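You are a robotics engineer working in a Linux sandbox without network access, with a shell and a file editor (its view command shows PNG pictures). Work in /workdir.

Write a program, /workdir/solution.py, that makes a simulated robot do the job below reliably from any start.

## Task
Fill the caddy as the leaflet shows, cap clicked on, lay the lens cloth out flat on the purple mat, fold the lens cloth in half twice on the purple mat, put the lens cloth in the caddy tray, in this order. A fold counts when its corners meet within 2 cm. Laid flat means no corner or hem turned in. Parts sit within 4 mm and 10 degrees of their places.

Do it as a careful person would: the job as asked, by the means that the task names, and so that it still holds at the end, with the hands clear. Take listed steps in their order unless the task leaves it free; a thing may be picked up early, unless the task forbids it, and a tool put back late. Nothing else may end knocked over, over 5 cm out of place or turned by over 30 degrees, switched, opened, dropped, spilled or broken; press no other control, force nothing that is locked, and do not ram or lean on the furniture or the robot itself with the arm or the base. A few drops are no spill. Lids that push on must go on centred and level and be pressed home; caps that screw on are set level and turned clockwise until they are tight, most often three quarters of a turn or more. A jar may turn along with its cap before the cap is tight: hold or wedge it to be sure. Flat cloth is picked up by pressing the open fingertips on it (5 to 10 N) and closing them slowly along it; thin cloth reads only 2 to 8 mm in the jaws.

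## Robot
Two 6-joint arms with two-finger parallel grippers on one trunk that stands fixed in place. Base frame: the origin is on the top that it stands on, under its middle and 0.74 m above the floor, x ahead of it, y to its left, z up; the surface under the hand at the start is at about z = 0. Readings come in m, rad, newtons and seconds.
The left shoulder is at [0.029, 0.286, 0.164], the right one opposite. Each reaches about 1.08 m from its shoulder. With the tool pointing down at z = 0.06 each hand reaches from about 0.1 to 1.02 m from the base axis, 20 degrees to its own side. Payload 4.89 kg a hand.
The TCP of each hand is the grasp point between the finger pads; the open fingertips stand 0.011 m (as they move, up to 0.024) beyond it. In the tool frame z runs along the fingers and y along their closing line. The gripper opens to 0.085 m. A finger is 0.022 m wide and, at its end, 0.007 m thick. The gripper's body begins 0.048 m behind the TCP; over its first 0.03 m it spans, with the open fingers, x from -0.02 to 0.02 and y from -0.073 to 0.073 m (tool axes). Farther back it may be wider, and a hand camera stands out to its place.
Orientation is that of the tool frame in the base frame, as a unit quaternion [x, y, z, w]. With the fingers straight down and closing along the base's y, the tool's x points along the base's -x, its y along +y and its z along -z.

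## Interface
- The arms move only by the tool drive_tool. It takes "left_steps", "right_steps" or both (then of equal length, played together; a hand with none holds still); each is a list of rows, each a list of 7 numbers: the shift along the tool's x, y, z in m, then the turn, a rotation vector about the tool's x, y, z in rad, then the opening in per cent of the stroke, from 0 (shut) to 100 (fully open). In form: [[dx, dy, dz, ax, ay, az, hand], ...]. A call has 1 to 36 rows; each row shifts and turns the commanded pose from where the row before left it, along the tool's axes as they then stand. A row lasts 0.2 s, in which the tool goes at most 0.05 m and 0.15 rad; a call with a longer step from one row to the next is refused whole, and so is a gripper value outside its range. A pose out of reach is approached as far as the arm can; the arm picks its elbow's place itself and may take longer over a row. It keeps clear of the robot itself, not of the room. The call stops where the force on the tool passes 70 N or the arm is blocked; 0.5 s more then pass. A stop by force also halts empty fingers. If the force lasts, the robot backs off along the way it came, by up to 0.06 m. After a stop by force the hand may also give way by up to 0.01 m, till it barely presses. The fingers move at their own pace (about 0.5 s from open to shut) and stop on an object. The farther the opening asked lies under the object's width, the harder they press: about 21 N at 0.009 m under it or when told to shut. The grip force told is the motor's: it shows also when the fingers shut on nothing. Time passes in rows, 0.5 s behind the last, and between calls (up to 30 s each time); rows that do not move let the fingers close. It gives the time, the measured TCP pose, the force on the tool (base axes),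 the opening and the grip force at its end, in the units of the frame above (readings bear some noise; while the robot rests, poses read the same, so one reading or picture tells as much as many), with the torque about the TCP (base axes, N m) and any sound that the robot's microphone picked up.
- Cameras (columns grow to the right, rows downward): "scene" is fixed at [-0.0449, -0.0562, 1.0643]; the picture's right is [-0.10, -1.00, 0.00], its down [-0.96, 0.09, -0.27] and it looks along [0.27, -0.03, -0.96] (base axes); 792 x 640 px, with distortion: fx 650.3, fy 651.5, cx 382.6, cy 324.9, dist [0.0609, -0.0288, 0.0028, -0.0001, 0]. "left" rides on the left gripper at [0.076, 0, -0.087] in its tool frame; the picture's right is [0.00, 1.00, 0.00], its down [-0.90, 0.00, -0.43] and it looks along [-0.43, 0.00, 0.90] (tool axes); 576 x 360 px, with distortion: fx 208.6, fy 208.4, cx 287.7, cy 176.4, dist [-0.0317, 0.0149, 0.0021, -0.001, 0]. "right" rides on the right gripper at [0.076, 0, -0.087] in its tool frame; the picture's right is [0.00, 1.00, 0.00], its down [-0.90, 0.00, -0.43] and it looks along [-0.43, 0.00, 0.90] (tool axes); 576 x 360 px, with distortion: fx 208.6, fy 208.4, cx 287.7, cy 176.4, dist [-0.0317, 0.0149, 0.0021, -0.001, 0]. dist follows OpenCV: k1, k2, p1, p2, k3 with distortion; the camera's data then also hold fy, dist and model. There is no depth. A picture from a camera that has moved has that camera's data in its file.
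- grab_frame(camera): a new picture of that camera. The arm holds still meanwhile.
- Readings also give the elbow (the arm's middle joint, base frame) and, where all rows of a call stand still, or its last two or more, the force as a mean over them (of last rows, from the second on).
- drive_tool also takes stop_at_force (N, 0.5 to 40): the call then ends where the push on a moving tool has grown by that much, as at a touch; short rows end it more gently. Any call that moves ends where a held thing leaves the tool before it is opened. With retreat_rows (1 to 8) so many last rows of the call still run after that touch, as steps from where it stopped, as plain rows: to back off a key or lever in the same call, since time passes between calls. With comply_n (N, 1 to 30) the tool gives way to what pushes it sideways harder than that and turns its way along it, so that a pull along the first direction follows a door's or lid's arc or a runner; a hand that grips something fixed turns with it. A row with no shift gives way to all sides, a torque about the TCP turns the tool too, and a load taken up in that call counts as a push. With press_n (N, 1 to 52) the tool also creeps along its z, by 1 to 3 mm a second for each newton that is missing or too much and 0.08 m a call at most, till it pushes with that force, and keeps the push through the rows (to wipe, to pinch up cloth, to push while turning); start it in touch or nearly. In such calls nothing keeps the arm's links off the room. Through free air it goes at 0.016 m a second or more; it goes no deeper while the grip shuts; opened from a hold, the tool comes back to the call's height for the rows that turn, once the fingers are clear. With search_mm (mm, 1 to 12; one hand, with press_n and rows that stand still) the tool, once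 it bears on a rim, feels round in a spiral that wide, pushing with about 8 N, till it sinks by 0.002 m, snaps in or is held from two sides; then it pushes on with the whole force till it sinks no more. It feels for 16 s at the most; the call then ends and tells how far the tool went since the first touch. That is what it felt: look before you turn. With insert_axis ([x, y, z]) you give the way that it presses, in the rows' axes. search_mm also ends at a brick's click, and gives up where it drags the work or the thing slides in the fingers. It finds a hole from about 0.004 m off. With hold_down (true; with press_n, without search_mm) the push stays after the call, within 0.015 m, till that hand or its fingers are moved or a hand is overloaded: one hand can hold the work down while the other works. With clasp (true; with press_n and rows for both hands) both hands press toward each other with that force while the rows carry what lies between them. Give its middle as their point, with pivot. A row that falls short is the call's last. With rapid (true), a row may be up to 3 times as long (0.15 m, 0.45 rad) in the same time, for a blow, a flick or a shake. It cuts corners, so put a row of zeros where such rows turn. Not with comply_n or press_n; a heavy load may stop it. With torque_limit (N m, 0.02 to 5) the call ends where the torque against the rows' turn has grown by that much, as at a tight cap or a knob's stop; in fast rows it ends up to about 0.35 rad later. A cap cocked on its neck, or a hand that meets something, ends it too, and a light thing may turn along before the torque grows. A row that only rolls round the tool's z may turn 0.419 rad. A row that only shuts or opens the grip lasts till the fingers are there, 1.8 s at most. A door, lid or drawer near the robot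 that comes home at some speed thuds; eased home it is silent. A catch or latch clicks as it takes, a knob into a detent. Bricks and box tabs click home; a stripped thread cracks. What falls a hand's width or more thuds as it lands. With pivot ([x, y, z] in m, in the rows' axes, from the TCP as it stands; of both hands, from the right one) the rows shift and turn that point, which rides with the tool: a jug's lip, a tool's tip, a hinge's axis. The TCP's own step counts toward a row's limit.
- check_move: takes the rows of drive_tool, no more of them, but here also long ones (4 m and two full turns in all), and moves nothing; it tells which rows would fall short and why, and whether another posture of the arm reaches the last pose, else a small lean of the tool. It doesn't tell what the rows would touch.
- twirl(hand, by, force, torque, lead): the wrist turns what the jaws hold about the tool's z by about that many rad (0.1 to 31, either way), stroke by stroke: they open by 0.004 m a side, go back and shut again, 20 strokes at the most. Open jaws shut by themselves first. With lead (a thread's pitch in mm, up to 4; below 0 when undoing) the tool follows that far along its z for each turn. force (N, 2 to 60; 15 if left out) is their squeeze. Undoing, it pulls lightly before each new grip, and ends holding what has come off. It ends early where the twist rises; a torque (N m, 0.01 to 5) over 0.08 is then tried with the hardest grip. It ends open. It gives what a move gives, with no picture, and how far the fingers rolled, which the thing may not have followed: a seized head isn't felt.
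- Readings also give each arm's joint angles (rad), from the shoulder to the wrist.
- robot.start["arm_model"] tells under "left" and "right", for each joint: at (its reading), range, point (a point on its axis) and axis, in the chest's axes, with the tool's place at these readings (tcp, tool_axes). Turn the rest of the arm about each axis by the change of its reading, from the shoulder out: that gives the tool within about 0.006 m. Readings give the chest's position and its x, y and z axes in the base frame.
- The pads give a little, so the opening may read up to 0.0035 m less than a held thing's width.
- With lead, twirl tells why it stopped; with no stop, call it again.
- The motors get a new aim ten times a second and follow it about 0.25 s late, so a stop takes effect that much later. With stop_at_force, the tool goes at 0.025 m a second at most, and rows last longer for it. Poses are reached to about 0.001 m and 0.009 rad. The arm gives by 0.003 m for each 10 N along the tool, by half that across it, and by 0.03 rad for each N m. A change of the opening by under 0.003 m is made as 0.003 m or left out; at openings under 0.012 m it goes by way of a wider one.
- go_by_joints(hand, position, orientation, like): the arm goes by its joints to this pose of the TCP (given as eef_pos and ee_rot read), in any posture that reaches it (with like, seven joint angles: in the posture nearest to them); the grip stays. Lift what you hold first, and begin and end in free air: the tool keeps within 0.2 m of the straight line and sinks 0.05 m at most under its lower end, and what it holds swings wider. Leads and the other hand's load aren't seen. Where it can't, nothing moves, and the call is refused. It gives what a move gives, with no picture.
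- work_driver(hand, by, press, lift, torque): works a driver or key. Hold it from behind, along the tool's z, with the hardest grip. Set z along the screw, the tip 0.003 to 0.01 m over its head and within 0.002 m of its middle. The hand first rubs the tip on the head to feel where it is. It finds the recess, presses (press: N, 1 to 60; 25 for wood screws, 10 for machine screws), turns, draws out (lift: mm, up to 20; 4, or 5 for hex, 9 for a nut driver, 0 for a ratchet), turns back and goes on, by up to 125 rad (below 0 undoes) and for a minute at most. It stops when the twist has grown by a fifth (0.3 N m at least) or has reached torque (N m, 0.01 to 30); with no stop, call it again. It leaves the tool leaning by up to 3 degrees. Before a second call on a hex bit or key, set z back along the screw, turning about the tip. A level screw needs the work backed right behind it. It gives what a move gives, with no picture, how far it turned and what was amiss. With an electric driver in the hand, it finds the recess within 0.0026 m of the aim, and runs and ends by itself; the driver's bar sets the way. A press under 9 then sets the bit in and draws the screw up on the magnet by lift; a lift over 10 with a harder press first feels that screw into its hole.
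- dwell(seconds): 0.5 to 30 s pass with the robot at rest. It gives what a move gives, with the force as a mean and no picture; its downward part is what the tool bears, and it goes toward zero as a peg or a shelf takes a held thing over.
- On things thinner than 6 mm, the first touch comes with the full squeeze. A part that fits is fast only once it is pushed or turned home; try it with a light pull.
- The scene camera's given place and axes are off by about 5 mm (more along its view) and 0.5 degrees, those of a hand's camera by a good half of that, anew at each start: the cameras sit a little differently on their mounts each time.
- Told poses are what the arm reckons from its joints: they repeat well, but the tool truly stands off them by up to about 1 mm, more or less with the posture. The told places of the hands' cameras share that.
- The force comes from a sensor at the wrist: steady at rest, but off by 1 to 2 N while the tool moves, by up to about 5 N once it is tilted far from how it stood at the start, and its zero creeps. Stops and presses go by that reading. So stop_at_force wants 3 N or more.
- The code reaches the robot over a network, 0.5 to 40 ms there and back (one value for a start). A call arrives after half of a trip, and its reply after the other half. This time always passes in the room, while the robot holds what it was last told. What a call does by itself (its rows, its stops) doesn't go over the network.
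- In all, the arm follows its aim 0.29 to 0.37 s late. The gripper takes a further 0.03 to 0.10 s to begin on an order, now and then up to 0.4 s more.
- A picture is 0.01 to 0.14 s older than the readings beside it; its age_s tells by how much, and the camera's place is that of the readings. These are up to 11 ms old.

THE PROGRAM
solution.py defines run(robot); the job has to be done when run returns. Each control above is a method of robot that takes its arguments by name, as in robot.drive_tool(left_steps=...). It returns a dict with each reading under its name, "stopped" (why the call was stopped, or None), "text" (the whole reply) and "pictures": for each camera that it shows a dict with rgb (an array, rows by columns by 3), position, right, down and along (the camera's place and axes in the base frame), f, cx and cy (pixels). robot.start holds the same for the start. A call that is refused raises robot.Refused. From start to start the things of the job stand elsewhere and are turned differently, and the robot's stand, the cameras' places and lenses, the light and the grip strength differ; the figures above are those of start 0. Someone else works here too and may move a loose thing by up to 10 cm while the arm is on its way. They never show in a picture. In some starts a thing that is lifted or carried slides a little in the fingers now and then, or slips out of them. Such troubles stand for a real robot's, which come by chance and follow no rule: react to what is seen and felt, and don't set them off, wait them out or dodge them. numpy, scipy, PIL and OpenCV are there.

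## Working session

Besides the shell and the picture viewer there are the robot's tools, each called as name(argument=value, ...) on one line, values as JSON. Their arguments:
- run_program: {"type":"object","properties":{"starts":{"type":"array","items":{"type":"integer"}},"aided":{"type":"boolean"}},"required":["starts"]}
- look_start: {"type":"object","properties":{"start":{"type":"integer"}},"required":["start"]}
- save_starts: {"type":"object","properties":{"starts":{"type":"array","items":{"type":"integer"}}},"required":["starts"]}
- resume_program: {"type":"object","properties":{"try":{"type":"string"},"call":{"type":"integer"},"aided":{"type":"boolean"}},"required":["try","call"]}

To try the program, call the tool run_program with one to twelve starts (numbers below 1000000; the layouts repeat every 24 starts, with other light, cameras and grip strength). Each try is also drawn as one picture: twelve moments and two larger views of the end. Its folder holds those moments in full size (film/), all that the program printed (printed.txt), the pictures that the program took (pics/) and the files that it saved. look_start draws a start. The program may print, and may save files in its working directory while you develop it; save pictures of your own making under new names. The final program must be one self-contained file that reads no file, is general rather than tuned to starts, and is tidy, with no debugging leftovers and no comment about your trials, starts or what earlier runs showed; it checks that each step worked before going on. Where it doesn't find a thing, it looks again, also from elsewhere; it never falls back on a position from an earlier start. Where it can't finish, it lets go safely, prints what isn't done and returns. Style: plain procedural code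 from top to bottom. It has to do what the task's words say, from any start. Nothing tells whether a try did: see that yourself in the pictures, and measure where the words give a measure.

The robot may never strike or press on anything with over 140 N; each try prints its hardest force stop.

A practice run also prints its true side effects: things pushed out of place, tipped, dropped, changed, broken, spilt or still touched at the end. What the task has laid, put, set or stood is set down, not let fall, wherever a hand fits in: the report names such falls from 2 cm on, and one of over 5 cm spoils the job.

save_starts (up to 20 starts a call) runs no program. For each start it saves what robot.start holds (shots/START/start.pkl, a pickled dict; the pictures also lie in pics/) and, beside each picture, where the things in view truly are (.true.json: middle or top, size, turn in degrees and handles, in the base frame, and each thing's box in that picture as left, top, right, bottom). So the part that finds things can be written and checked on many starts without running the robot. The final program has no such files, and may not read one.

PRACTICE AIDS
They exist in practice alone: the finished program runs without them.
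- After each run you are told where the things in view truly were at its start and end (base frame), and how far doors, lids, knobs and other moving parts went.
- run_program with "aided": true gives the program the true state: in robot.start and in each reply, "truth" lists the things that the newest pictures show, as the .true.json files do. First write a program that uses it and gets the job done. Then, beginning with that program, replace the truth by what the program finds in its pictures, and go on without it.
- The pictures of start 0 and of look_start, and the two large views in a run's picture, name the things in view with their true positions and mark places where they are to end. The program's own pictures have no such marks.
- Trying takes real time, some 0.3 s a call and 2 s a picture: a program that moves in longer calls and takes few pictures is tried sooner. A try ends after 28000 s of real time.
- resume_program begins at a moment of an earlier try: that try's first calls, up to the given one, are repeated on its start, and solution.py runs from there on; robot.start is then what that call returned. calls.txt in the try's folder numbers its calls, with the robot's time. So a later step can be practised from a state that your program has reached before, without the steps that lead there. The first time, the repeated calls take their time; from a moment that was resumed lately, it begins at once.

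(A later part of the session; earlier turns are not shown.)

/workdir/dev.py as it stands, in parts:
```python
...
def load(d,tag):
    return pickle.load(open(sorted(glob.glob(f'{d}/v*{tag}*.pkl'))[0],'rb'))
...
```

```bash
cd /workdir && cat src/motion.py src/dbg.py && cat dev.py
```

```text
from itertools import product

import cv2
import numpy as np
from scipy import ndimage
from scipy.optimize import least_squares
from scipy.spatial.transform import Rotation

HANDS = ("left", "right")
OTHER = {"left": "right", "right": "left"}
SIDE = {"left": 1.0, "right": -1.0}
STROKE = 0.085
ARM_OFFSET = 0.134      # the tool stands this far beside the plane of the arm
ARM_GAP = 0.09          # the middles of the two wrists' links need this much room
ROLL_RANGE = 2.98
DOWN = np.diag([-1.0, 1.0, -1.0])

S = {}                  # the robot, its last readings and what is known of the room


class Trouble(Exception):
    """A step could not be done."""


# ---------------------------------------------------------------- geometry

def unit(v):
    v = np.asarray(v, float)
    return v / max(np.linalg.norm(v), 1e-12)


def wrap(a):
    return (a + np.pi) % (2 * np.pi) - np.pi


def way(angle):
    return np.array([np.cos(angle), np.sin(angle)])


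def angle_of(v):
    return float(np.arctan2(v[1], v[0]))


def across(v):
    return np.array([-v[1], v[0]])


def at(xy, z):
    return np.array([xy[0], xy[1], z], float)


def dist(a, b):
    return float(np.linalg.norm(np.asarray(a, float) - np.asarray(b, float)))


def pose(p, heading, lean=(0.0, 0.0)):
    """A tool pose: place, the way the hand camera faces, and the way the fingers lean (rad)."""
    return np.array([p[0], p[1], p[2], heading, lean[0], lean[1]], float)


def axes_of(q):
    tilt = Rotation.from_rotvec([q[5], -q[4], 0.0])
    return (tilt * Rotation.from_rotvec([0.0, 0.0, q[3]])).as_matrix() @ DOWN


def arm_bearing(hand, p):
    d = np.asarray(p[:2]) - S["base"][hand]
    return angle_of(d) + SIDE[hand] * np.arcsin(min(1.0, ARM_OFFSET / np.linalg.norm(d)))


def unwound(hand, q):
    """The same pose, its heading within the half turn either side of the arm's bearing."""
    q = np.array(q, float)
    bearing = arm_bearing(hand, q[:3] - 0.242 * axes_of(q)[:, 2])
    q[3] = bearing + wrap(q[3] - bearing)
    return q


def roll_of(hand, q):
    return wrap(q[3] - arm_bearing(hand, q[:3] - 0.242 * axes_of(q)[:, 2]))


def wrist_points(hand, q):
    """Points along the hand and the links of its wrist."""
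    along = axes_of(q)[:, 2]
    centre = q[:3] - 0.242 * along
    normal = at(across(way(arm_bearing(hand, centre))), 0.0)
    knuckle = centre + 0.1 * unit(np.cross(normal, along))
    chain = [q[:3] - 0.06 * along, centre, knuckle, knuckle + 0.127 * SIDE[hand] * normal]
    return np.vstack([np.linspace(a, b, 8) for a, b in zip(chain, chain[1:])])


def wrist_gap(goals):
    left, right = (wrist_points(h, goals[h]) for h in HANDS)
    return np.linalg.norm(left[:, None] - right, axis=-1).min()


# ---------------------------------------------------------------- readings and moves

def note(reply):
    S["last"] = {**S.get("last", {}), **reply}
    S["snapped"] = S.get("snapped", False) or "snap" in reply["text"].partition("heard:")[2]
    return reply


def tool_frame(hand):
    r = S["last"]
    return np.array(r[hand + "_eef_pos"]), Rotation.from_quat(r[hand + "_ee_rot"]).as_matrix()


def here(hand):
    p, m = tool_frame(hand)
    z = m[:, 2]
    lean = unit(z[:2]) * np.arccos(np.clip(-z[2], -1, 1))
    level = Rotation.from_rotvec([-lean[1], lean[0], 0.0]).as_matrix() @ m
    return unwound(hand, pose(p, angle_of(-level[:, 0]), lean))


def width(hand):
    return S["last"][hand + "_gripper_width"]


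def force(hand):
    return np.array(S["last"][hand + "_force"], float)


def rows_between(hand, poses, openings):
    p, m = tool_frame(hand)
    rows = []
    for q, opening in zip(poses, openings):
        n = axes_of(q)
        turn = Rotation.from_matrix(m.T @ n).as_rotvec()
        grip = float(np.clip(100 * opening / STROKE, 0, 100))
        rows.append([float(v) for v in (*(m.T @ (q[:3] - p)), *turn, grip)])
        p, m = q[:3], n
    return rows


def leg_rows(a, b, step):
    turn = np.hypot(b[3] - a[3], dist(a[4:], b[4:]))
    return max(1, int(np.ceil(max(dist(a[:3], b[:3]) / step, turn / min(0.14, step * 6)))))


def drive(routes, step=0.045, grip=None, hold=0, **options):
    """Lead the hands along their lists of poses, leg by leg together, and then stand for some rows."""
    tracks = {h: [here(h)] for h in routes}
    for leg in zip(*routes.values()):
        goals = {h: unwound(h, q) for h, q in zip(routes, leg)}
        n = max(leg_rows(tracks[h][-1], goals[h], step) for h in routes)
        for h in routes:
            tracks[h] += list(np.linspace(tracks[h][-1], goals[h], n + 1)[1:])
    tracks = {h: t[1:] + [t[-1]] * hold for h, t in tracks.items()}
    for h in routes:
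        if grip is not None:
            S["grip"][h] = grip[h] if isinstance(grip, dict) else grip
    total = len(next(iter(tracks.values())))
    reply = None
    for i in range(0, total, 36):
        steps = {h + "_steps": rows_between(h, t[i:i + 36], [S["grip"][h]] * 36) for h, t in tracks.items()}
        reply = note(S["robot"].drive_tool(**steps, **options))
        if reply["stopped"]:
            break
    return reply


def go(hand, *poses, **options):
    return drive({hand: list(poses)}, **options)


def still(hands, openings, **options):
    """Rows that stand still while the fingers follow the openings."""
    steps = {}
    for h in hands:
        own = openings[h] if isinstance(openings, dict) else openings
        steps[h + "_steps"] = [[0.0] * 6 + [float(np.clip(100 * o / STROKE, 0, 100))] for o in own]
        S["grip"][h] = own[-1]
    return note(S["robot"].drive_tool(**steps, **options))


def shifted(hand, d):
    q = here(hand)
    q[:3] += d
    return q


def at_height(q, z):
    q = np.array(q, float)
    q[2] = z
    return q


def shortfall(routes):
    """What the robot says against these routes, or an empty text."""
    steps = {}
    for h, poses in routes.items():
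        track = [here(h)]
        for q in poses:
            track += list(np.linspace(track[-1], unwound(h, q), 1 + min(3, 36 // len(poses)))[1:])
        steps[h + "_steps"] = rows_between(h, track[1:], [S["grip"][h]] * 36)
    text = S["robot"].check_move(**steps)["text"]
    return text if "fall short" in text else ""


def begin(robot):
    S.clear()
    S["robot"] = robot
    note(robot.start)
    S["base"] = {h: np.array([0.06, 0.42 * SIDE[h]]) for h in HANDS}
    S["mount"] = {h: np.zeros(6) for h in HANDS}
    S["gain"], S["parts"], S["feet"], S["done"], S["missed"] = {}, {}, {}, [], []
    S["grip"] = {h: STROKE for h in HANDS}


def detour(hand, a, b):
    """Poses from a to b that pass in front of the pole and round the arm's own base."""
    a, b = unwound(hand, a), unwound(hand, b)
    for middle, radius in ((S["base"][hand], 0.3), (np.zeros(2), 0.12)):
        run = b[:2] - a[:2]
        t = (middle - a[:2]) @ run / max(run @ run, 1e-9)
        if 0.1 < t < 0.9 and dist(a[:2] + t * run, middle) < radius - 0.01 and np.linalg.norm(run) > 0.1:
            bearings = [angle_of(q[:2] - middle) for q in (a, b)]
            via = (a + b) / 2
            via[:2] = middle + way(np.mean(bearings)) * np.clip(np.mean([dist(q[:2], middle) for q in (a, b)]), radius + 0.04, 0.42)
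            via[3] += wrap((roll_of(hand, a) + roll_of(hand, b)) / 2 - roll_of(hand, via))
            return detour(hand, a, via) + detour(hand, via, b)
    return [b]


def route_to(hand, goal, height):
    """Up to the height, across, and down to the goal."""
    start = here(hand)
    first, last = at_height(start, max(start[2], height)), at_height(goal, max(goal[2], height))
    if dist(start[:2], goal[:2]) < 0.01:
        return [last, goal] if abs(wrap(start[3] - goal[3])) > 0.1 else [goal]
    return [first] * bool(first[2] > start[2] + 0.01) + detour(hand, first, last) + [goal] * bool(last[2] > goal[2])


def travel(hand, goal, height=0.15, **options):
    return go(hand, *route_to(hand, goal, height), **options)


def park(hand):
    """Swing the arm out to its own side, as far as there is room, to leave the table to the other one."""
    goal = pose([-0.1, 0.92 * SIDE[hand], 0.42], 2.1 * SIDE[hand])
    if "mat" not in S or SIDE[hand] * (goal[1] - S["mat"][1]) > 1.05:
        goal = pose([0.48, 0.45 * SIDE[hand], 0.42], 0.2 * SIDE[hand])
    if dist(here(hand)[:3], goal[:3]) > 0.02:
        travel(hand, goal, 0.3, step=0.049)


def in_reach(hand, xy):
    base = S["base"][hand]
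    run = np.asarray(xy[:2]) - base
    past_pole = np.clip(-base @ run / (run @ run), 0, 1)
    return (0.29 < np.linalg.norm(run) < 0.87 and dist(xy[:2], S["base"][OTHER[hand]]) > 0.15
            and np.linalg.norm(base + past_pole * run) > 0.045)


import time as _time, pickle as _pickle
_T0 = _time.time()
_N = {'brush': 'dust brush', 'tube': 'swab tube', 'bottle': 'mist bottle', 'cap': 'mist bottle cap'}
_TR = {}
def log(*a):
    with open("log.txt", "a") as f: print(*a, file=f)
def T(name):
    return _TR.get(_N.get(name, name))
def keep(p, cam, tag, truth=None):
    S["n"] = S.get("n", 0) + 1
    _pickle.dump(({**p, "gain": S["gain"].get(cam, np.ones(3, np.float32)), "mount": S["mount"].get(cam)}, truth, {k: v for k, v in S["last"].items() if k not in ("pictures", "truth", "text", "arm_model")}), open("v%03d_%s_%s.pkl" % (S["n"], cam, tag or ""), "wb"))
def snap(cam, tag=None):
    S["tag"] = tag
    return look(cam) if cam != "scene" else S["robot"].grab_frame(camera=cam)["pictures"][cam]
class _Robot:
    def __init__(self, robot):
        self.r = robot; self.start = robot.start; self.Refused = robot.Refused; self.calls = 0
        for t in robot.start.get("truth", []): _TR[t["name"]] = t
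    def __getattr__(self, name):
        def call(**k):
            r = getattr(self.r, name)(**k); self.calls += 1
            for t in r.get("truth", []): _TR[t["name"]] = t
            if name == "grab_frame":
                p = r["pictures"][k["camera"]]
                if k["camera"] not in S["gain"] and k["camera"] != "scene": S["gain"][k["camera"]] = grey_gain(p)
                keep(p, k["camera"], S.pop("tag", None) or __import__("sys")._getframe(3).f_code.co_name, r.get("truth"))
            elif name == "check_move":
                if "fall short" in r["text"]: log("  check:", r["text"][:150].replace("\n", " "))
            else:
                snd = [l for l in r["text"].split("\n") if "sound" in l.lower() or "heard" in l.lower()]
                if snd or (r.get("stopped") and "stop_at_force" not in k): log("  #%d t=%.0f STOP" % (self.calls, r["time_s"]), str(r.get("stopped"))[:160], snd)
            return r
        return call
def restore():
    S.update(_pickle.loads(__import__("base64").b64decode(_STATE))); S["robot"].calls = _CALL0
    S["grip"] = {h: STROKE if width(h) > 0.08 else (0.0 if width(h) < 0.012 else width(h)) for h in HANDS}
def say(tag, r=None):
    _pickle.dump({k: v for k, v in S.items() if k not in ("robot", "last", "views", "n", "cloth", "grip")}, open("state_%d.pkl" % S["robot"].calls, "wb"))
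    c = T("lens cloth") if S.get("cloth_log") else None
    f = lambda v: " ".join("%.0f" % (1000 * x) for x in v)
    log("[%s] #%d t=%.0f/%.0f" % (tag, S["robot"].calls, S["last"]["time_s"], _time.time() - _T0), " | ".join("%s %s h%.1f w%.1f" % (h[0], f(here(h)[:3]), here(h)[3], 1000 * width(h)) for h in HANDS if abs(here(h)[1]) < 0.85), ((r or {}).get("stopped") or "")[:70],
        ("C " + ", ".join(f(k) for k in c["own_corners"]) + " open %.2f top %.0f" % (c["lies_open"], 1000 * c["top_z"])) if c else "")
def debug_part(name, old, place):
    t = T(name)
    if t is None or place is None: return log("part", name, old, place)
    h = [k for k in HANDS if abs(here(k)[1]) < 0.85][0]
    u = way(here(h)[3]); e = place[:2] - t["centre"][:2]
    log("part", name, "survey err", np.round(1000 * (old[:2] - t["centre"][:2]), 1), "close err along %.1f across %.1f" % (1000 * e @ u, 1000 * e @ across(u)), "yaw %.1f" % (np.degrees(place[2]) - t["yaw"]) if name == "brush" else "")


class _Enough(Exception): pass
def debug_view(line):
    say("view")
    if line is not None:
        c = corners_of(line); log("   area %.3f" % (area_of(line) / FLAT_AREA), "lacks", [int(round(1000 * v)) for v in lacks_of(c)], "blunt", [int(1000 * bluntness(line, k)) for k in c])
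def debug_time():
    if S["last"]["time_s"] > S.get("limit", 1e9): raise _Enough()
def spread_of():
    c = np.array(T("lens cloth")["own_corners"])[:, :2]
    return 1000 * max(dist(a, b) for a in c for b in c)
import pickle,glob,sys,os,json
for _f in ('motion','cam','see','room','find'): exec(open(f'src/{_f}.py').read())
def load(d,tag):
    return pickle.load(open(sorted(glob.glob(f'{d}/v*{tag}*.pkl'))[0],'rb'))
def tr(t,name):
    for x in t or []:
        if x['name']==name: return x
def runs(p): return sorted(glob.glob(f'runs/{p}_*'),key=lambda f:int(f.split('start')[-1].split('_')[0]))
def show(ims,cols,name='view/a.png'):
    ims=list(ims); H=max(i.shape[0] for i in ims); W=max(i.shape[1] for i in ims)
    out=[]
    for i in ims:
        if i.ndim==2: i=np.dstack([i]*3)
        c=np.zeros((H,W,3),np.uint8); c[:i.shape[0],:i.shape[1]]=np.clip(i,0,255); out.append(c)
    while len(out)%cols: out.append(np.zeros((H,W,3),np.uint8))
    cv2.imwrite(name,np.vstack([np.hstack(out[i:i+cols]) for i in range(0,len(out),cols)])[:,:,::-1])
NM={'brush':'dust brush','tube':'swab tube','bottle':'mist bottle','cap':'mist bottle cap'}
def pics(d,tag=''):
    for f in sorted(glob.glob(f'{d}/v*{tag}*.pkl')):
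        p,t,r=pickle.load(open(f,'rb'))
        yield os.path.basename(f)[1:-4],(remounted(p,p['mount']) if p.get('mount') is not None else p),t,r
```

```bash
cd /workdir && ls runs/071_start115 && for s in 115 122 123; do echo == $s; tail -42 runs/071_start$s/calls.txt | cut -c1-130; done; cat src/room.py | head -120
```

```text
calls.txt
film
film.png
pics
printed.txt
solution.py
== 115
273 501.4 s grab_frame
274 508.0 s drive_tool
275 508.0 s grab_frame
276 510.6 s drive_tool
277 514.2 s drive_tool
278 515.4 s drive_tool
279 516.9 s drive_tool
280 518.3 s drive_tool
281 520.5 s drive_tool
282 521.5 s drive_tool
283 525.6 s drive_tool
284 527.6 s drive_tool
285 529.5 s drive_tool
286 531.9 s drive_tool
287 533.1 s drive_tool
288 533.9 s drive_tool
289 535.2 s drive_tool
290 538.6 s drive_tool
291 538.6 s grab_frame
292 545.4 s drive_tool
293 545.5 s grab_frame
294 553.3 s drive_tool
295 554.4 s drive_tool
296 554.4 s grab_frame
297 561.1 s drive_tool
298 561.1 s check_move
299 561.2 s check_move
300 568.2 s drive_tool
301 568.2 s check_move
302 576.0 s drive_tool
303 577.7 s drive_tool
304 579.5 s drive_tool
305 581.0 s drive_tool
306 582.0 s drive_tool
307 583.0 s drive_tool
308 590.9 s drive_tool
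309 593.4 s drive_tool
310 594.2 s drive_tool
311 595.5 s drive_tool
312 601.1 s drive_tool
313 601.1 s grab_frame
314 603.2 s drive_tool
== 122
324 529.1 s drive_tool
325 530.5 s drive_tool
326 531.7 s drive_tool
327 532.8 s drive_tool
328 538.8 s drive_tool
329 538.8 s grab_frame
330 545.3 s drive_tool
331 545.4 s grab_frame
332 547.4 s drive_tool
333 551.8 s drive_tool
334 553.1 s drive_tool
335 554.5 s drive_tool
336 560.3 s drive_tool
337 561.5 s drive_tool
338 565.7 s drive_tool
339 567.7 s drive_tool
340 569.6 s drive_tool
341 572.0 s drive_tool
342 574.0 s drive_tool
343 574.9 s drive_tool
344 577.0 s drive_tool
345 580.4 s drive_tool
346 580.4 s grab_frame
347 587.2 s drive_tool
348 587.2 s grab_frame
349 595.1 s drive_tool
350 596.1 s drive_tool
351 596.1 s grab_frame
352 603.4 s drive_tool
353 603.4 s check_move
354 607.4 s drive_tool
355 609.2 s drive_tool
356 615.7 s drive_tool
357 616.7 s drive_tool
358 617.7 s drive_tool
359 625.5 s drive_tool
360 627.6 s drive_tool
361 628.4 s drive_tool
362 629.7 s drive_tool
363 631.1 s drive_tool
364 631.1 s grab_frame
365 634.3 s drive_tool
== 123
288 532.8 s drive_tool
289 534.3 s drive_tool
290 535.1 s drive_tool
291 536.2 s drive_tool
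292 542.2 s drive_tool
293 542.2 s grab_frame
294 548.9 s drive_tool
295 548.9 s grab_frame
296 551.4 s drive_tool
297 555.3 s drive_tool
298 556.5 s drive_tool
299 558.0 s drive_tool
300 563.8 s drive_tool
301 565.5 s drive_tool
302 569.7 s drive_tool
303 571.8 s drive_tool
304 573.6 s drive_tool
305 576.1 s drive_tool
306 578.1 s drive_tool
307 579.0 s drive_tool
308 580.2 s drive_tool
309 583.7 s drive_tool
310 583.7 s grab_frame
311 590.5 s drive_tool
312 590.5 s grab_frame
313 598.4 s drive_tool
314 599.5 s drive_tool
315 599.5 s grab_frame
316 605.9 s drive_tool
317 605.9 s check_move
318 609.8 s drive_tool
319 611.6 s drive_tool
320 613.2 s drive_tool
321 614.2 s drive_tool
322 615.3 s drive_tool
323 622.9 s drive_tool
324 624.2 s drive_tool
325 625.0 s drive_tool
326 626.2 s drive_tool
327 627.7 s drive_tool
328 627.7 s grab_frame
329 629.7 s drive_tool
# ---------------------------------------------------------------- the mat and the caddy

MAT_TOP = 0.002


def mat_edge(mat):
    """The mat's border; mat is x, y, turn, length and width."""
    points, normals = box_edge(np.zeros(2), np.ones(2), 0.06, 0.04)
    return placed(mat[:3], points * mat[3:5]), placed(mat[:3] * [0, 0, 1], normals)


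def rough_box(pic, mask, z):
    """Middle, turn and sides of the rectangle round the largest patch of a colour, or None."""
    grid = plan_grid((0.35, -0.2), (0.4, 0.7), 0.004)
    patch = largest(ndimage.binary_opening(from_above(pic, mask, grid, z) > 0.5, iterations=2))
    if patch.sum() * 0.004 ** 2 < 0.01:
        return None
    middle, size, turn = cv2.minAreaRect(outline_of(patch, grid).astype(np.float32))
    quarters = int(np.round(turn / 90))
    return np.array([*middle, np.radians(turn - 90 * quarters), *(size[::-1] if quarters % 2 else size)])


def calibrate(views, mat):
    """Fit the mat and the mounts of both hand cameras to the mat's border in all the views."""
    def parts(x):
        return x[:5], dict(zip(HANDS, x[5:].reshape(2, 6)))

    def misses(x):
        mat, mounts = parts(x)
        points, normals = mat_edge(mat)
        out = [edge_misses(remounted(pic, mounts[hand]), pixels[ok], points[ok], normals[ok], z[ok]) / 0.4
               for (hand, pic), (pixels, ok, z) in zip(views, found)]
        return np.concatenate(out + [x[5:] / np.tile([0.004] * 3 + [0.006] * 3, 2)])

    x = np.concatenate([mat, S["mount"]["left"], S["mount"]["right"]])
    for reach in (0.02, 0.009, 0.006):
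        mat, mounts = parts(x)
        points, normals = mat_edge(mat)
        found = []
        for hand, raw in views:
            pic = remounted(raw, mounts[hand])
            r, g, b = channels(pic, 0.6)
            z = np.where(((pic["position"][:2] - points) * normals).sum(1) > 0, 0.0, MAT_TOP)
            found.append((*edge_pixels(pic, 0.35 * r + 0.65 * b - 1.1 * g, points, normals, z, reach), z))
        fit = least_squares(misses, x, loss="cauchy", x_scale=0.001)
        x = fit.x
    S["mat"], S["mount"] = parts(x)
    return float(np.median(np.abs(fit.fun)) * 0.4)


CADDY_SIZE = np.array([0.251, 0.195])
CADDY_TOP = 0.02
TRAY = np.array([-0.0275, 0.0])
TRAY_SIDE = 0.183
TRAY_FLOOR = 0.004
SEATS = {"brush": np.array([0.094, -0.002]), "tube": np.array([0.094, -0.075]), "bottle": np.array([0.094, 0.075])}


def fit_place(pic, place, edges, reaches):
    """Move a flat model till its edges lie on the picture's; gives the place and the share of edges that fit.

    Each edge is an image that falls outward across it, points, normals, and its heights
    where it faces the camera and where it faces away."""
    for reach in reaches:
        found = []
        for image, points, normals, facing_z, away_z in edges:
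            outward = placed(place * [0, 0, 1], normals)
            z = np.where(((pic["position"][:2] - placed(place, points)) * outward).sum(1) > 0, facing_z, away_z)
            pixels, ok = edge_pixels(pic, image, placed(place, points), outward, z, reach)
            found.append((pixels[ok], points[ok], outward[ok], z[ok]))
        pixels, points, outward, z = (np.concatenate(part) for part in zip(*found))
        if len(z) < 12:
            return place, 0.0
        start = place

        def misses(x):
            return np.append(edge_misses(pic, pixels, placed(x, points), outward, z), (x - start) * [20, 20, 2])

        place = least_squares(misses, start, loss="cauchy", f_scale=0.5, x_scale=0.001).x
    return place, float(np.mean(np.abs(misses(place)[:-3]) < 1.2))


def fit_caddy(pic, place):
    """The caddy's place from its border, its tray and the rims of its empty holes."""
    r, g, b = channels(pic, 0.6)
    border = [(ndimage.grey_closing(g - r, 7), *box_edge(np.zeros(2), CADDY_SIZE, 0.015, 0.008), 0.0, CADDY_TOP)]
    place = fit_place(pic, place, border, (0.008, 0.005))[0]
    rims = {"tube": ring_edge(SEATS["tube"], 0.0232), "bottle": ring_edge(SEATS["bottle"], 0.0314),
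            "brush": box_edge(SEATS["brush"], np.array([0.016, 0.104]), 0.004, 0.004),
            "tray": box_edge(TRAY, np.full(2, TRAY_SIDE), 0.008, 0.006)}
    inner = [(-np.log(g), *rim, CADDY_TOP, CADDY_TOP) for name, rim in rims.items() if name not in S["done"]]
    return fit_place(pic, place, border + inner, (0.0035, 0.0025))


def find_caddy(pic, least=0.6):
    """Note the caddy's place if the picture shows at least this share of it in its own colour."""
    cell, mask, covered = 0.003, teal(pic), yellow(pic)
    grid = plan_grid((0.35, -0.2), (0.4, 0.7), 0.01)
    middle = grid[largest(from_above(pic, mask, grid, CADDY_TOP) > 0.5)]
    best, place = least, None
    for turn in np.arange(-0.6, 0.61, 0.05) if len(middle) else []:
        grid = placed(np.append(middle.mean(0), turn), plan_grid((0.0, 0.0), (0.24, 0.24), cell))
        pixels = project(pic, np.dstack([grid, np.full(grid.shape[:2], CADDY_TOP)]))
        votes = sample(1.3 * mask + 0.3 * covered - 0.3, pixels) * in_sight(pixels)
        share = ndimage.uniform_filter(votes, np.round(CADDY_SIZE / cell).astype(int), mode="constant")
        if share.max() > best:
            best, place = share.max(), np.append(grid.reshape(-1, 2)[share.argmax()], turn)
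    if place is None:
        return False
    place, fitting = fit_caddy(pic, place)
    log("caddy", np.round(place, 4), "%.2f %.2f" % (best, fitting))
    if fitting > 0.6:
        S["caddy"] = place
    return fitting > 0.6


def raw_picture(hand):
    pic = S["robot"].grab_frame(camera=hand)["pictures"][hand]
    if hand not in S["gain"]:
        S["gain"][hand] = grey_gain(pic)
```

```bash
cd /workdir && cat > c2.py <<'E'
import sys,glob
for d in sorted(glob.glob('runs/%s_*'%sys.argv[1])):
    L=[l.split() for l in open(d+'/calls.txt') if l[0].isdigit()]
    t=[float(l[1]) for l in L]; n=[l[3] for l in L]
    dt=[0]+[b-a for a,b in zip(t,t[1:])]
    # find hang(4.1),a(2.0),b(1.9),laid(2.4)
    for i in range(len(L)-4):
        if all(x=='drive_tool' for x in n[i:i+4]) and abs(dt[i+1]-2.05)<.2 and abs(dt[i+2]-1.85)<.15 and abs(dt[i+3]-2.4)<.25 and dt[i]>3:
            print(d[-3:],L[i-1][0],' '.join('%.1f'%x for x in dt[i-6:i+7]))
E
python3 c2.py 071; cat folds3.py; sed -n 120,180p src/room.py
```

```text
115 253 4.5 1.2 1.5 1.4 5.8 1.0 3.7 2.0 1.8 2.2 1.2 0.9 1.2
115 282 3.6 1.2 1.5 1.4 2.2 1.0 4.1 2.0 1.9 2.4 1.2 0.8 1.3
116 221 3.8 1.4 1.5 1.5 5.9 1.8 4.4 2.1 1.9 2.5 2.6 1.0 1.3
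117 474 2.3 3.6 1.2 1.5 1.8 1.1 4.2 2.0 1.9 2.4 2.2 0.8 1.3
117 761 2.5 4.0 1.2 1.4 5.9 1.0 4.3 2.0 1.8 2.4 1.8 0.8 1.2
118 248 3.8 1.2 1.5 1.4 2.0 1.1 4.2 2.1 1.8 2.5 2.3 0.8 1.3
119 422 2.9 3.9 1.4 1.4 5.8 1.6 4.0 2.1 1.8 2.4 2.0 0.8 1.2
120 235 3.7 1.3 1.5 1.4 3.3 1.1 4.3 2.1 1.9 2.5 1.7 0.9 1.3
122 337 2.0 4.4 1.3 1.4 5.8 1.2 4.2 2.0 1.9 2.4 2.0 0.9 2.1
123 301 2.5 3.9 1.2 1.5 5.8 1.7 4.2 2.1 1.8 2.5 2.0 0.9 1.2
124 192 3.8 1.3 1.4 1.4 2.0 1.1 4.2 2.1 1.8 2.4 2.6 0.9 1.2
125 262 2.1 3.8 1.3 1.5 2.3 1.2 4.3 2.1 2.0 2.5 3.1 0.9 1.3
125 414 5.0 1.3 1.5 1.5 2.0 1.1 4.3 2.2 1.9 2.4 1.4 0.9 1.4
125 442 2.8 3.8 1.3 1.5 5.9 1.2 4.1 2.1 2.0 2.5 2.6 0.9 1.4
import sys,glob,numpy as np
from folds import C,sp
for p in sys.argv[1].split(','):
  for d in sorted(glob.glob(f'runs/{p}_*'),key=lambda f:int(f.split('start')[-1].split('_')[0])):
    idx=None; row=''; last=''
    for l in open(d+'/log.txt'):
        tag=l[1:l.find(']')] if l.startswith('[') else ''
        if ' C ' not in l: continue
        if tag=='hang1' and last!='laid1':
            if row: print(row)
            row='%s %s %s f1'%(p,d.split('start')[-1],l.split()[1])
        if tag in('laid1','strip'):
            K=C(l); o=np.argsort(K[:,1]); idx=[*o[2:][np.argsort(K[o[2:],0])],*o[:2][np.argsort(K[o[:2],0])][::-1]]; K=K[idx]
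            if tag=='laid1': row+=' [z%s  %3d %3d %3d %3d]'%(' '.join('%2d'%z for z in K[:,2]),*(K[0]-K[1])[:2],*(K[3]-K[2])[:2])
            else: sk=' strip[z%s  %3d %3d %3d %3d]'%(' '.join('%2d'%z for z in K[:,2]),*(K[0]-K[1])[:2],*(K[3]-K[2])[:2])
        if tag=='hang2' and last=='held': row+=sk+'\n       '
        if tag in ('laid2','quarter','tray'):
            K=C(l)[idx]; row+=' |%s '%tag[0]+' '.join('%3d'%v for v in (K-K[1])[[0,2,3],:2].ravel())+' <%2.0f>'%sp(K,2)
        last=tag
    if row: print(row)
        S["gain"][hand] = grey_gain(pic)
    return {**pic, "gain": S["gain"][hand]}


def look(hand):
    return remounted(raw_picture(hand), S["mount"][hand])


def on_mat(dx, dy):
    return placed(S["mat"][:3], [dx, dy])


def over_mat(points, margin=0.0):
    return within(S["mat"][:3], S["mat"][3:5], points, margin)


def onto_mat(xy, margin):
    """The nearest place that lies on the mat by this margin."""
    half = S["mat"][3:5] / 2 - margin
    return on_mat(*np.clip(placed(S["mat"][:3] * [0, 0, -1], xy - S["mat"][:2]), -half, half))


def over_tray(points, margin=0.0):
    return within(np.append(placed(S["caddy"], TRAY), S["caddy"][2]), TRAY_SIDE, points, margin)


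def floor_at(xy):
    """The height of what a loose part rests on at this place."""
    return TRAY_FLOOR if over_tray(xy) else CADDY_TOP if within(S["caddy"], CADDY_SIZE, xy) else 0.0


def find_mat():
    """Find the mat and the caddy, and calibrate both hand cameras on the mat."""
    park("left")
    for x, y in ((0.36, -0.12), (0.4, -0.4), (0.36, 0.15), (0.46, -0.2)):
        travel("right", pose([x, y, 0.4], 0.0), 0.3)
        first = raw_picture("right")
        mat = rough_box(first, purple(first), MAT_TOP)
        if mat is not None and min(mat[3:]) > 0.3:
            break
    else:
        raise Trouble("the purple mat was not found")
    S["mat"] = mat
    views = [("right", first)]
    for dx, dy, z, heading in ((0.0, -0.02, 0.28, -1.57), (0.12, -0.12, 0.12, 0.0), (0.12, 0.14, 0.12, 1.57), (0.0, 0.0, 0.28, 1.57)):
        travel("right", pose([*on_mat(dx, dy), z], heading), 0.12)
        views.append(("right", raw_picture("right")))
    if calibrate(views, mat) > 0.5:
        raise Trouble("the mat's border does not fit the pictures")
    if not any(find_caddy(remounted(raw, S["mount"]["right"])) for _, raw in views):
        search_caddy()


def search_caddy():
    for dx, dy in ((0.0, -0.25), (0.05, -0.15), (0.05, -0.35)):
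        travel("right", pose([*on_mat(dx, dy), 0.36], 0.0), 0.2)
        if find_caddy(look("right")):
            return
    raise Trouble("the caddy was not found")
```

```bash
cd /workdir && python3 - <<'E'
import json,glob
f=sorted(glob.glob('shots/0/*scene*.true.json')+glob.glob('shots/0/pics/*scene*.true.json'))[0]
d=json.load(open(f))
for t in (d if isinstance(d,list) else d['things']):
    if t['name'] in('lens cloth',) or 'mat' in t['name'] or 'caddy' in t['name']: print(t)
E
sed -n 1,60p src/parts.py; cat src/cam.py
```

```text
{'name': 'lens cloth', 'centre': [0.011, 0.238, 0.018], 'corners': [[-0.088, 0.287, 0.002], [-0.033, 0.135, 0.001], [0.106, 0.191, 0.001], [0.014, 0.305, 0.031]], 'top_z': 0.045, 'own_corners': [[0.106, 0.191, 0.001], [0.103, 0.261, 0.008], [-0.064, 0.255, 0.001], [-0.033, 0.135, 0.001]], 'lies_open': 0.28, 'box': [136, 425, 262, 562]}
{'name': 'purple mat', 'top': [0.33, -0.04, 0.002], 'size': [0.36, 0.336], 'yaw': -90.0}
{'name': 'caddy tray', 'top': [0.272, -0.332, 0.004], 'size': [0.182, 0.182], 'yaw': -90.0}
{'name': 'cleaning caddy', 'centre': [0.3, -0.332, 0.01], 'size': [0.196, 0.252, 0.02], 'yaw': -90.0, 'tilt': 0, 'foot_top_z': [0.0, 0.02], 'box': [457, 208, 584, 360]}
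# ---------------------------------------------------------------- filling the caddy

CARRY = 0.19            # a carried part passes over all the others at this height
FLOORS = {"brush": 0.0155, "tube": 0.004, "bottle": 0.004, "cap": 0.0815}


def jaw_opening(name):
    return 2 * PARTS[name]["radius"] + 0.013


def hand_clearance(q, opening, name=None):
    """The least gap in plan between the hand at this pose and the parts other than the named one."""
    half = opening / 2
    # each block of the hand: height of its underside over the TCP, reach back and ahead, half width
    blocks = [(-0.024, -0.012, 0.012, half + 0.012), (0.008, -0.02, 0.02, half + 0.034),
              (0.04, -0.04, 0.04, half + 0.036), (0.068, -0.1, 0.04, 0.04)]
    gap = 0.015
    for other, place in S["parts"].items():
        if other == name:
            continue
        spine = placed(place, [[s, 0.0] for s in (np.linspace(-0.045, 0.045, 7) if other == "brush" else [0.0])])
        s, t = (spine - q[:2]) @ way(q[3]), np.abs((spine - q[:2]) @ across(way(q[3])))
        for under, back, ahead, side in blocks:
            if q[2] + under < PARTS[other]["height"] + 0.003:
                out = np.c_[np.maximum(back - s, s - ahead), t - side]
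                apart = np.linalg.norm(np.maximum(out, 0), axis=1) + np.minimum(out.max(1), 0)
                gap = min(gap, apart.min() - PARTS[other]["radius"])
    return gap


def cloth_under_fingers(q, name):
    """The share of the fingers' landing places that the cloth covers."""
    if q[2] > 0.06 or not len(S["cloth"]):
        return 0.0
    s, t = (S["cloth"] - q[:2]) @ way(q[3]), (S["cloth"] - q[:2]) @ across(way(q[3]))
    return np.sum((np.abs(s) < 0.013) & (np.abs(t) < jaw_opening(name) / 2 + 0.01)) * 0.003 ** 2 / (0.026 * 0.034)


def grasp_pose(name, place, heading, along=0.0):
    return pose([*placed(place, [along, 0.0]), PARTS[name]["grasp"]], heading)


def viewing_pose(name, grasp):
    back = {"brush": 0.0, "cap": -0.02}.get(name, 0.03)
    return pose([*(grasp[:2] - back * way(grasp[3])), 0.14], grasp[3])


def choose_grasp(hand, name):
    """The heading and the point along the part with the most room, among those that the arm can take."""
    place = S["parts"][name]
    if name == "brush":
        options = [(place[2] + turn, along) for turn in (0.0, np.pi) for along in (-0.01, 0.005, -0.025)]
    else:
        options = [(heading, 0.0) for heading in np.radians(np.arange(0, 360, 15))]

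    def merit(option):
        q = grasp_pose(name, place, *option)
        return (hand_clearance(q, jaw_opening(name), name) - 0.03 * cloth_under_fingers(q, name)
                - 0.001 * abs(roll_of(hand, q)) - 0.1 * abs(option[1] + 0.01))


# ---------------------------------------------------------------- cameras

def lens(pic):
    k = np.array([[pic["f"], 0, pic["cx"]], [0, pic.get("fy", pic["f"]), pic["cy"]], [0, 0, 1.0]])
    return k, np.asarray(pic.get("dist", np.zeros(5)), float)


def camera_axes(pic):
    return np.array([pic["right"], pic["down"], pic["along"]], float)


def project(pic, points):
    """Pixels of points in the base frame; far outside the picture for what the camera cannot see."""
    k, (k1, k2, p1, p2, k3) = lens(pic)
    c = (np.asarray(points, float) - pic["position"]) @ camera_axes(pic).T
    depth = np.maximum(c[..., 2], 1e-6)
    x, y = c[..., 0] / depth, c[..., 1] / depth
    r2 = np.minimum(x * x + y * y, 4.0)
    radial = 1 + r2 * (k1 + r2 * (k2 + r2 * k3))
    u = k[0, 0] * (x * radial + 2 * p1 * x * y + p2 * (r2 + 2 * x * x)) + k[0, 2]
    v = k[1, 1] * (y * radial + p1 * (r2 + 2 * y * y) + 2 * p2 * x * y) + k[1, 2]
    return np.where((r2 < 4.0)[..., None], np.stack([u, v], -1), -1e4)


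def rays(pic, pixels):
    k, d = lens(pic)
    pixels = np.asarray(pixels, float).reshape(-1, 1, 2)
    n = cv2.undistortPoints(pixels, k, d).reshape(-1, 2) if len(pixels) else np.zeros((0, 2))
    return np.c_[n, np.ones(len(n))] @ camera_axes(pic)


def sample(image, pixels, outside=0.0):
    uv = np.asarray(pixels, np.float32)
    return cv2.remap(image, uv[..., 0], uv[..., 1], cv2.INTER_LINEAR, borderValue=(outside,) * 4)


def plan_grid(middle, half, cell):
    xs = np.arange(-half[0], half[0], cell) + middle[0]
    ys = np.arange(-half[1], half[1], cell) + middle[1]
    return np.stack(np.meshgrid(xs, ys, indexing="ij"), -1)


def from_above(pic, image, grid, z):
    """The image as it falls on the level z, at the places of the grid."""
    return sample(image, project(pic, np.dstack([grid, np.full(grid.shape[:2], z)])))
```

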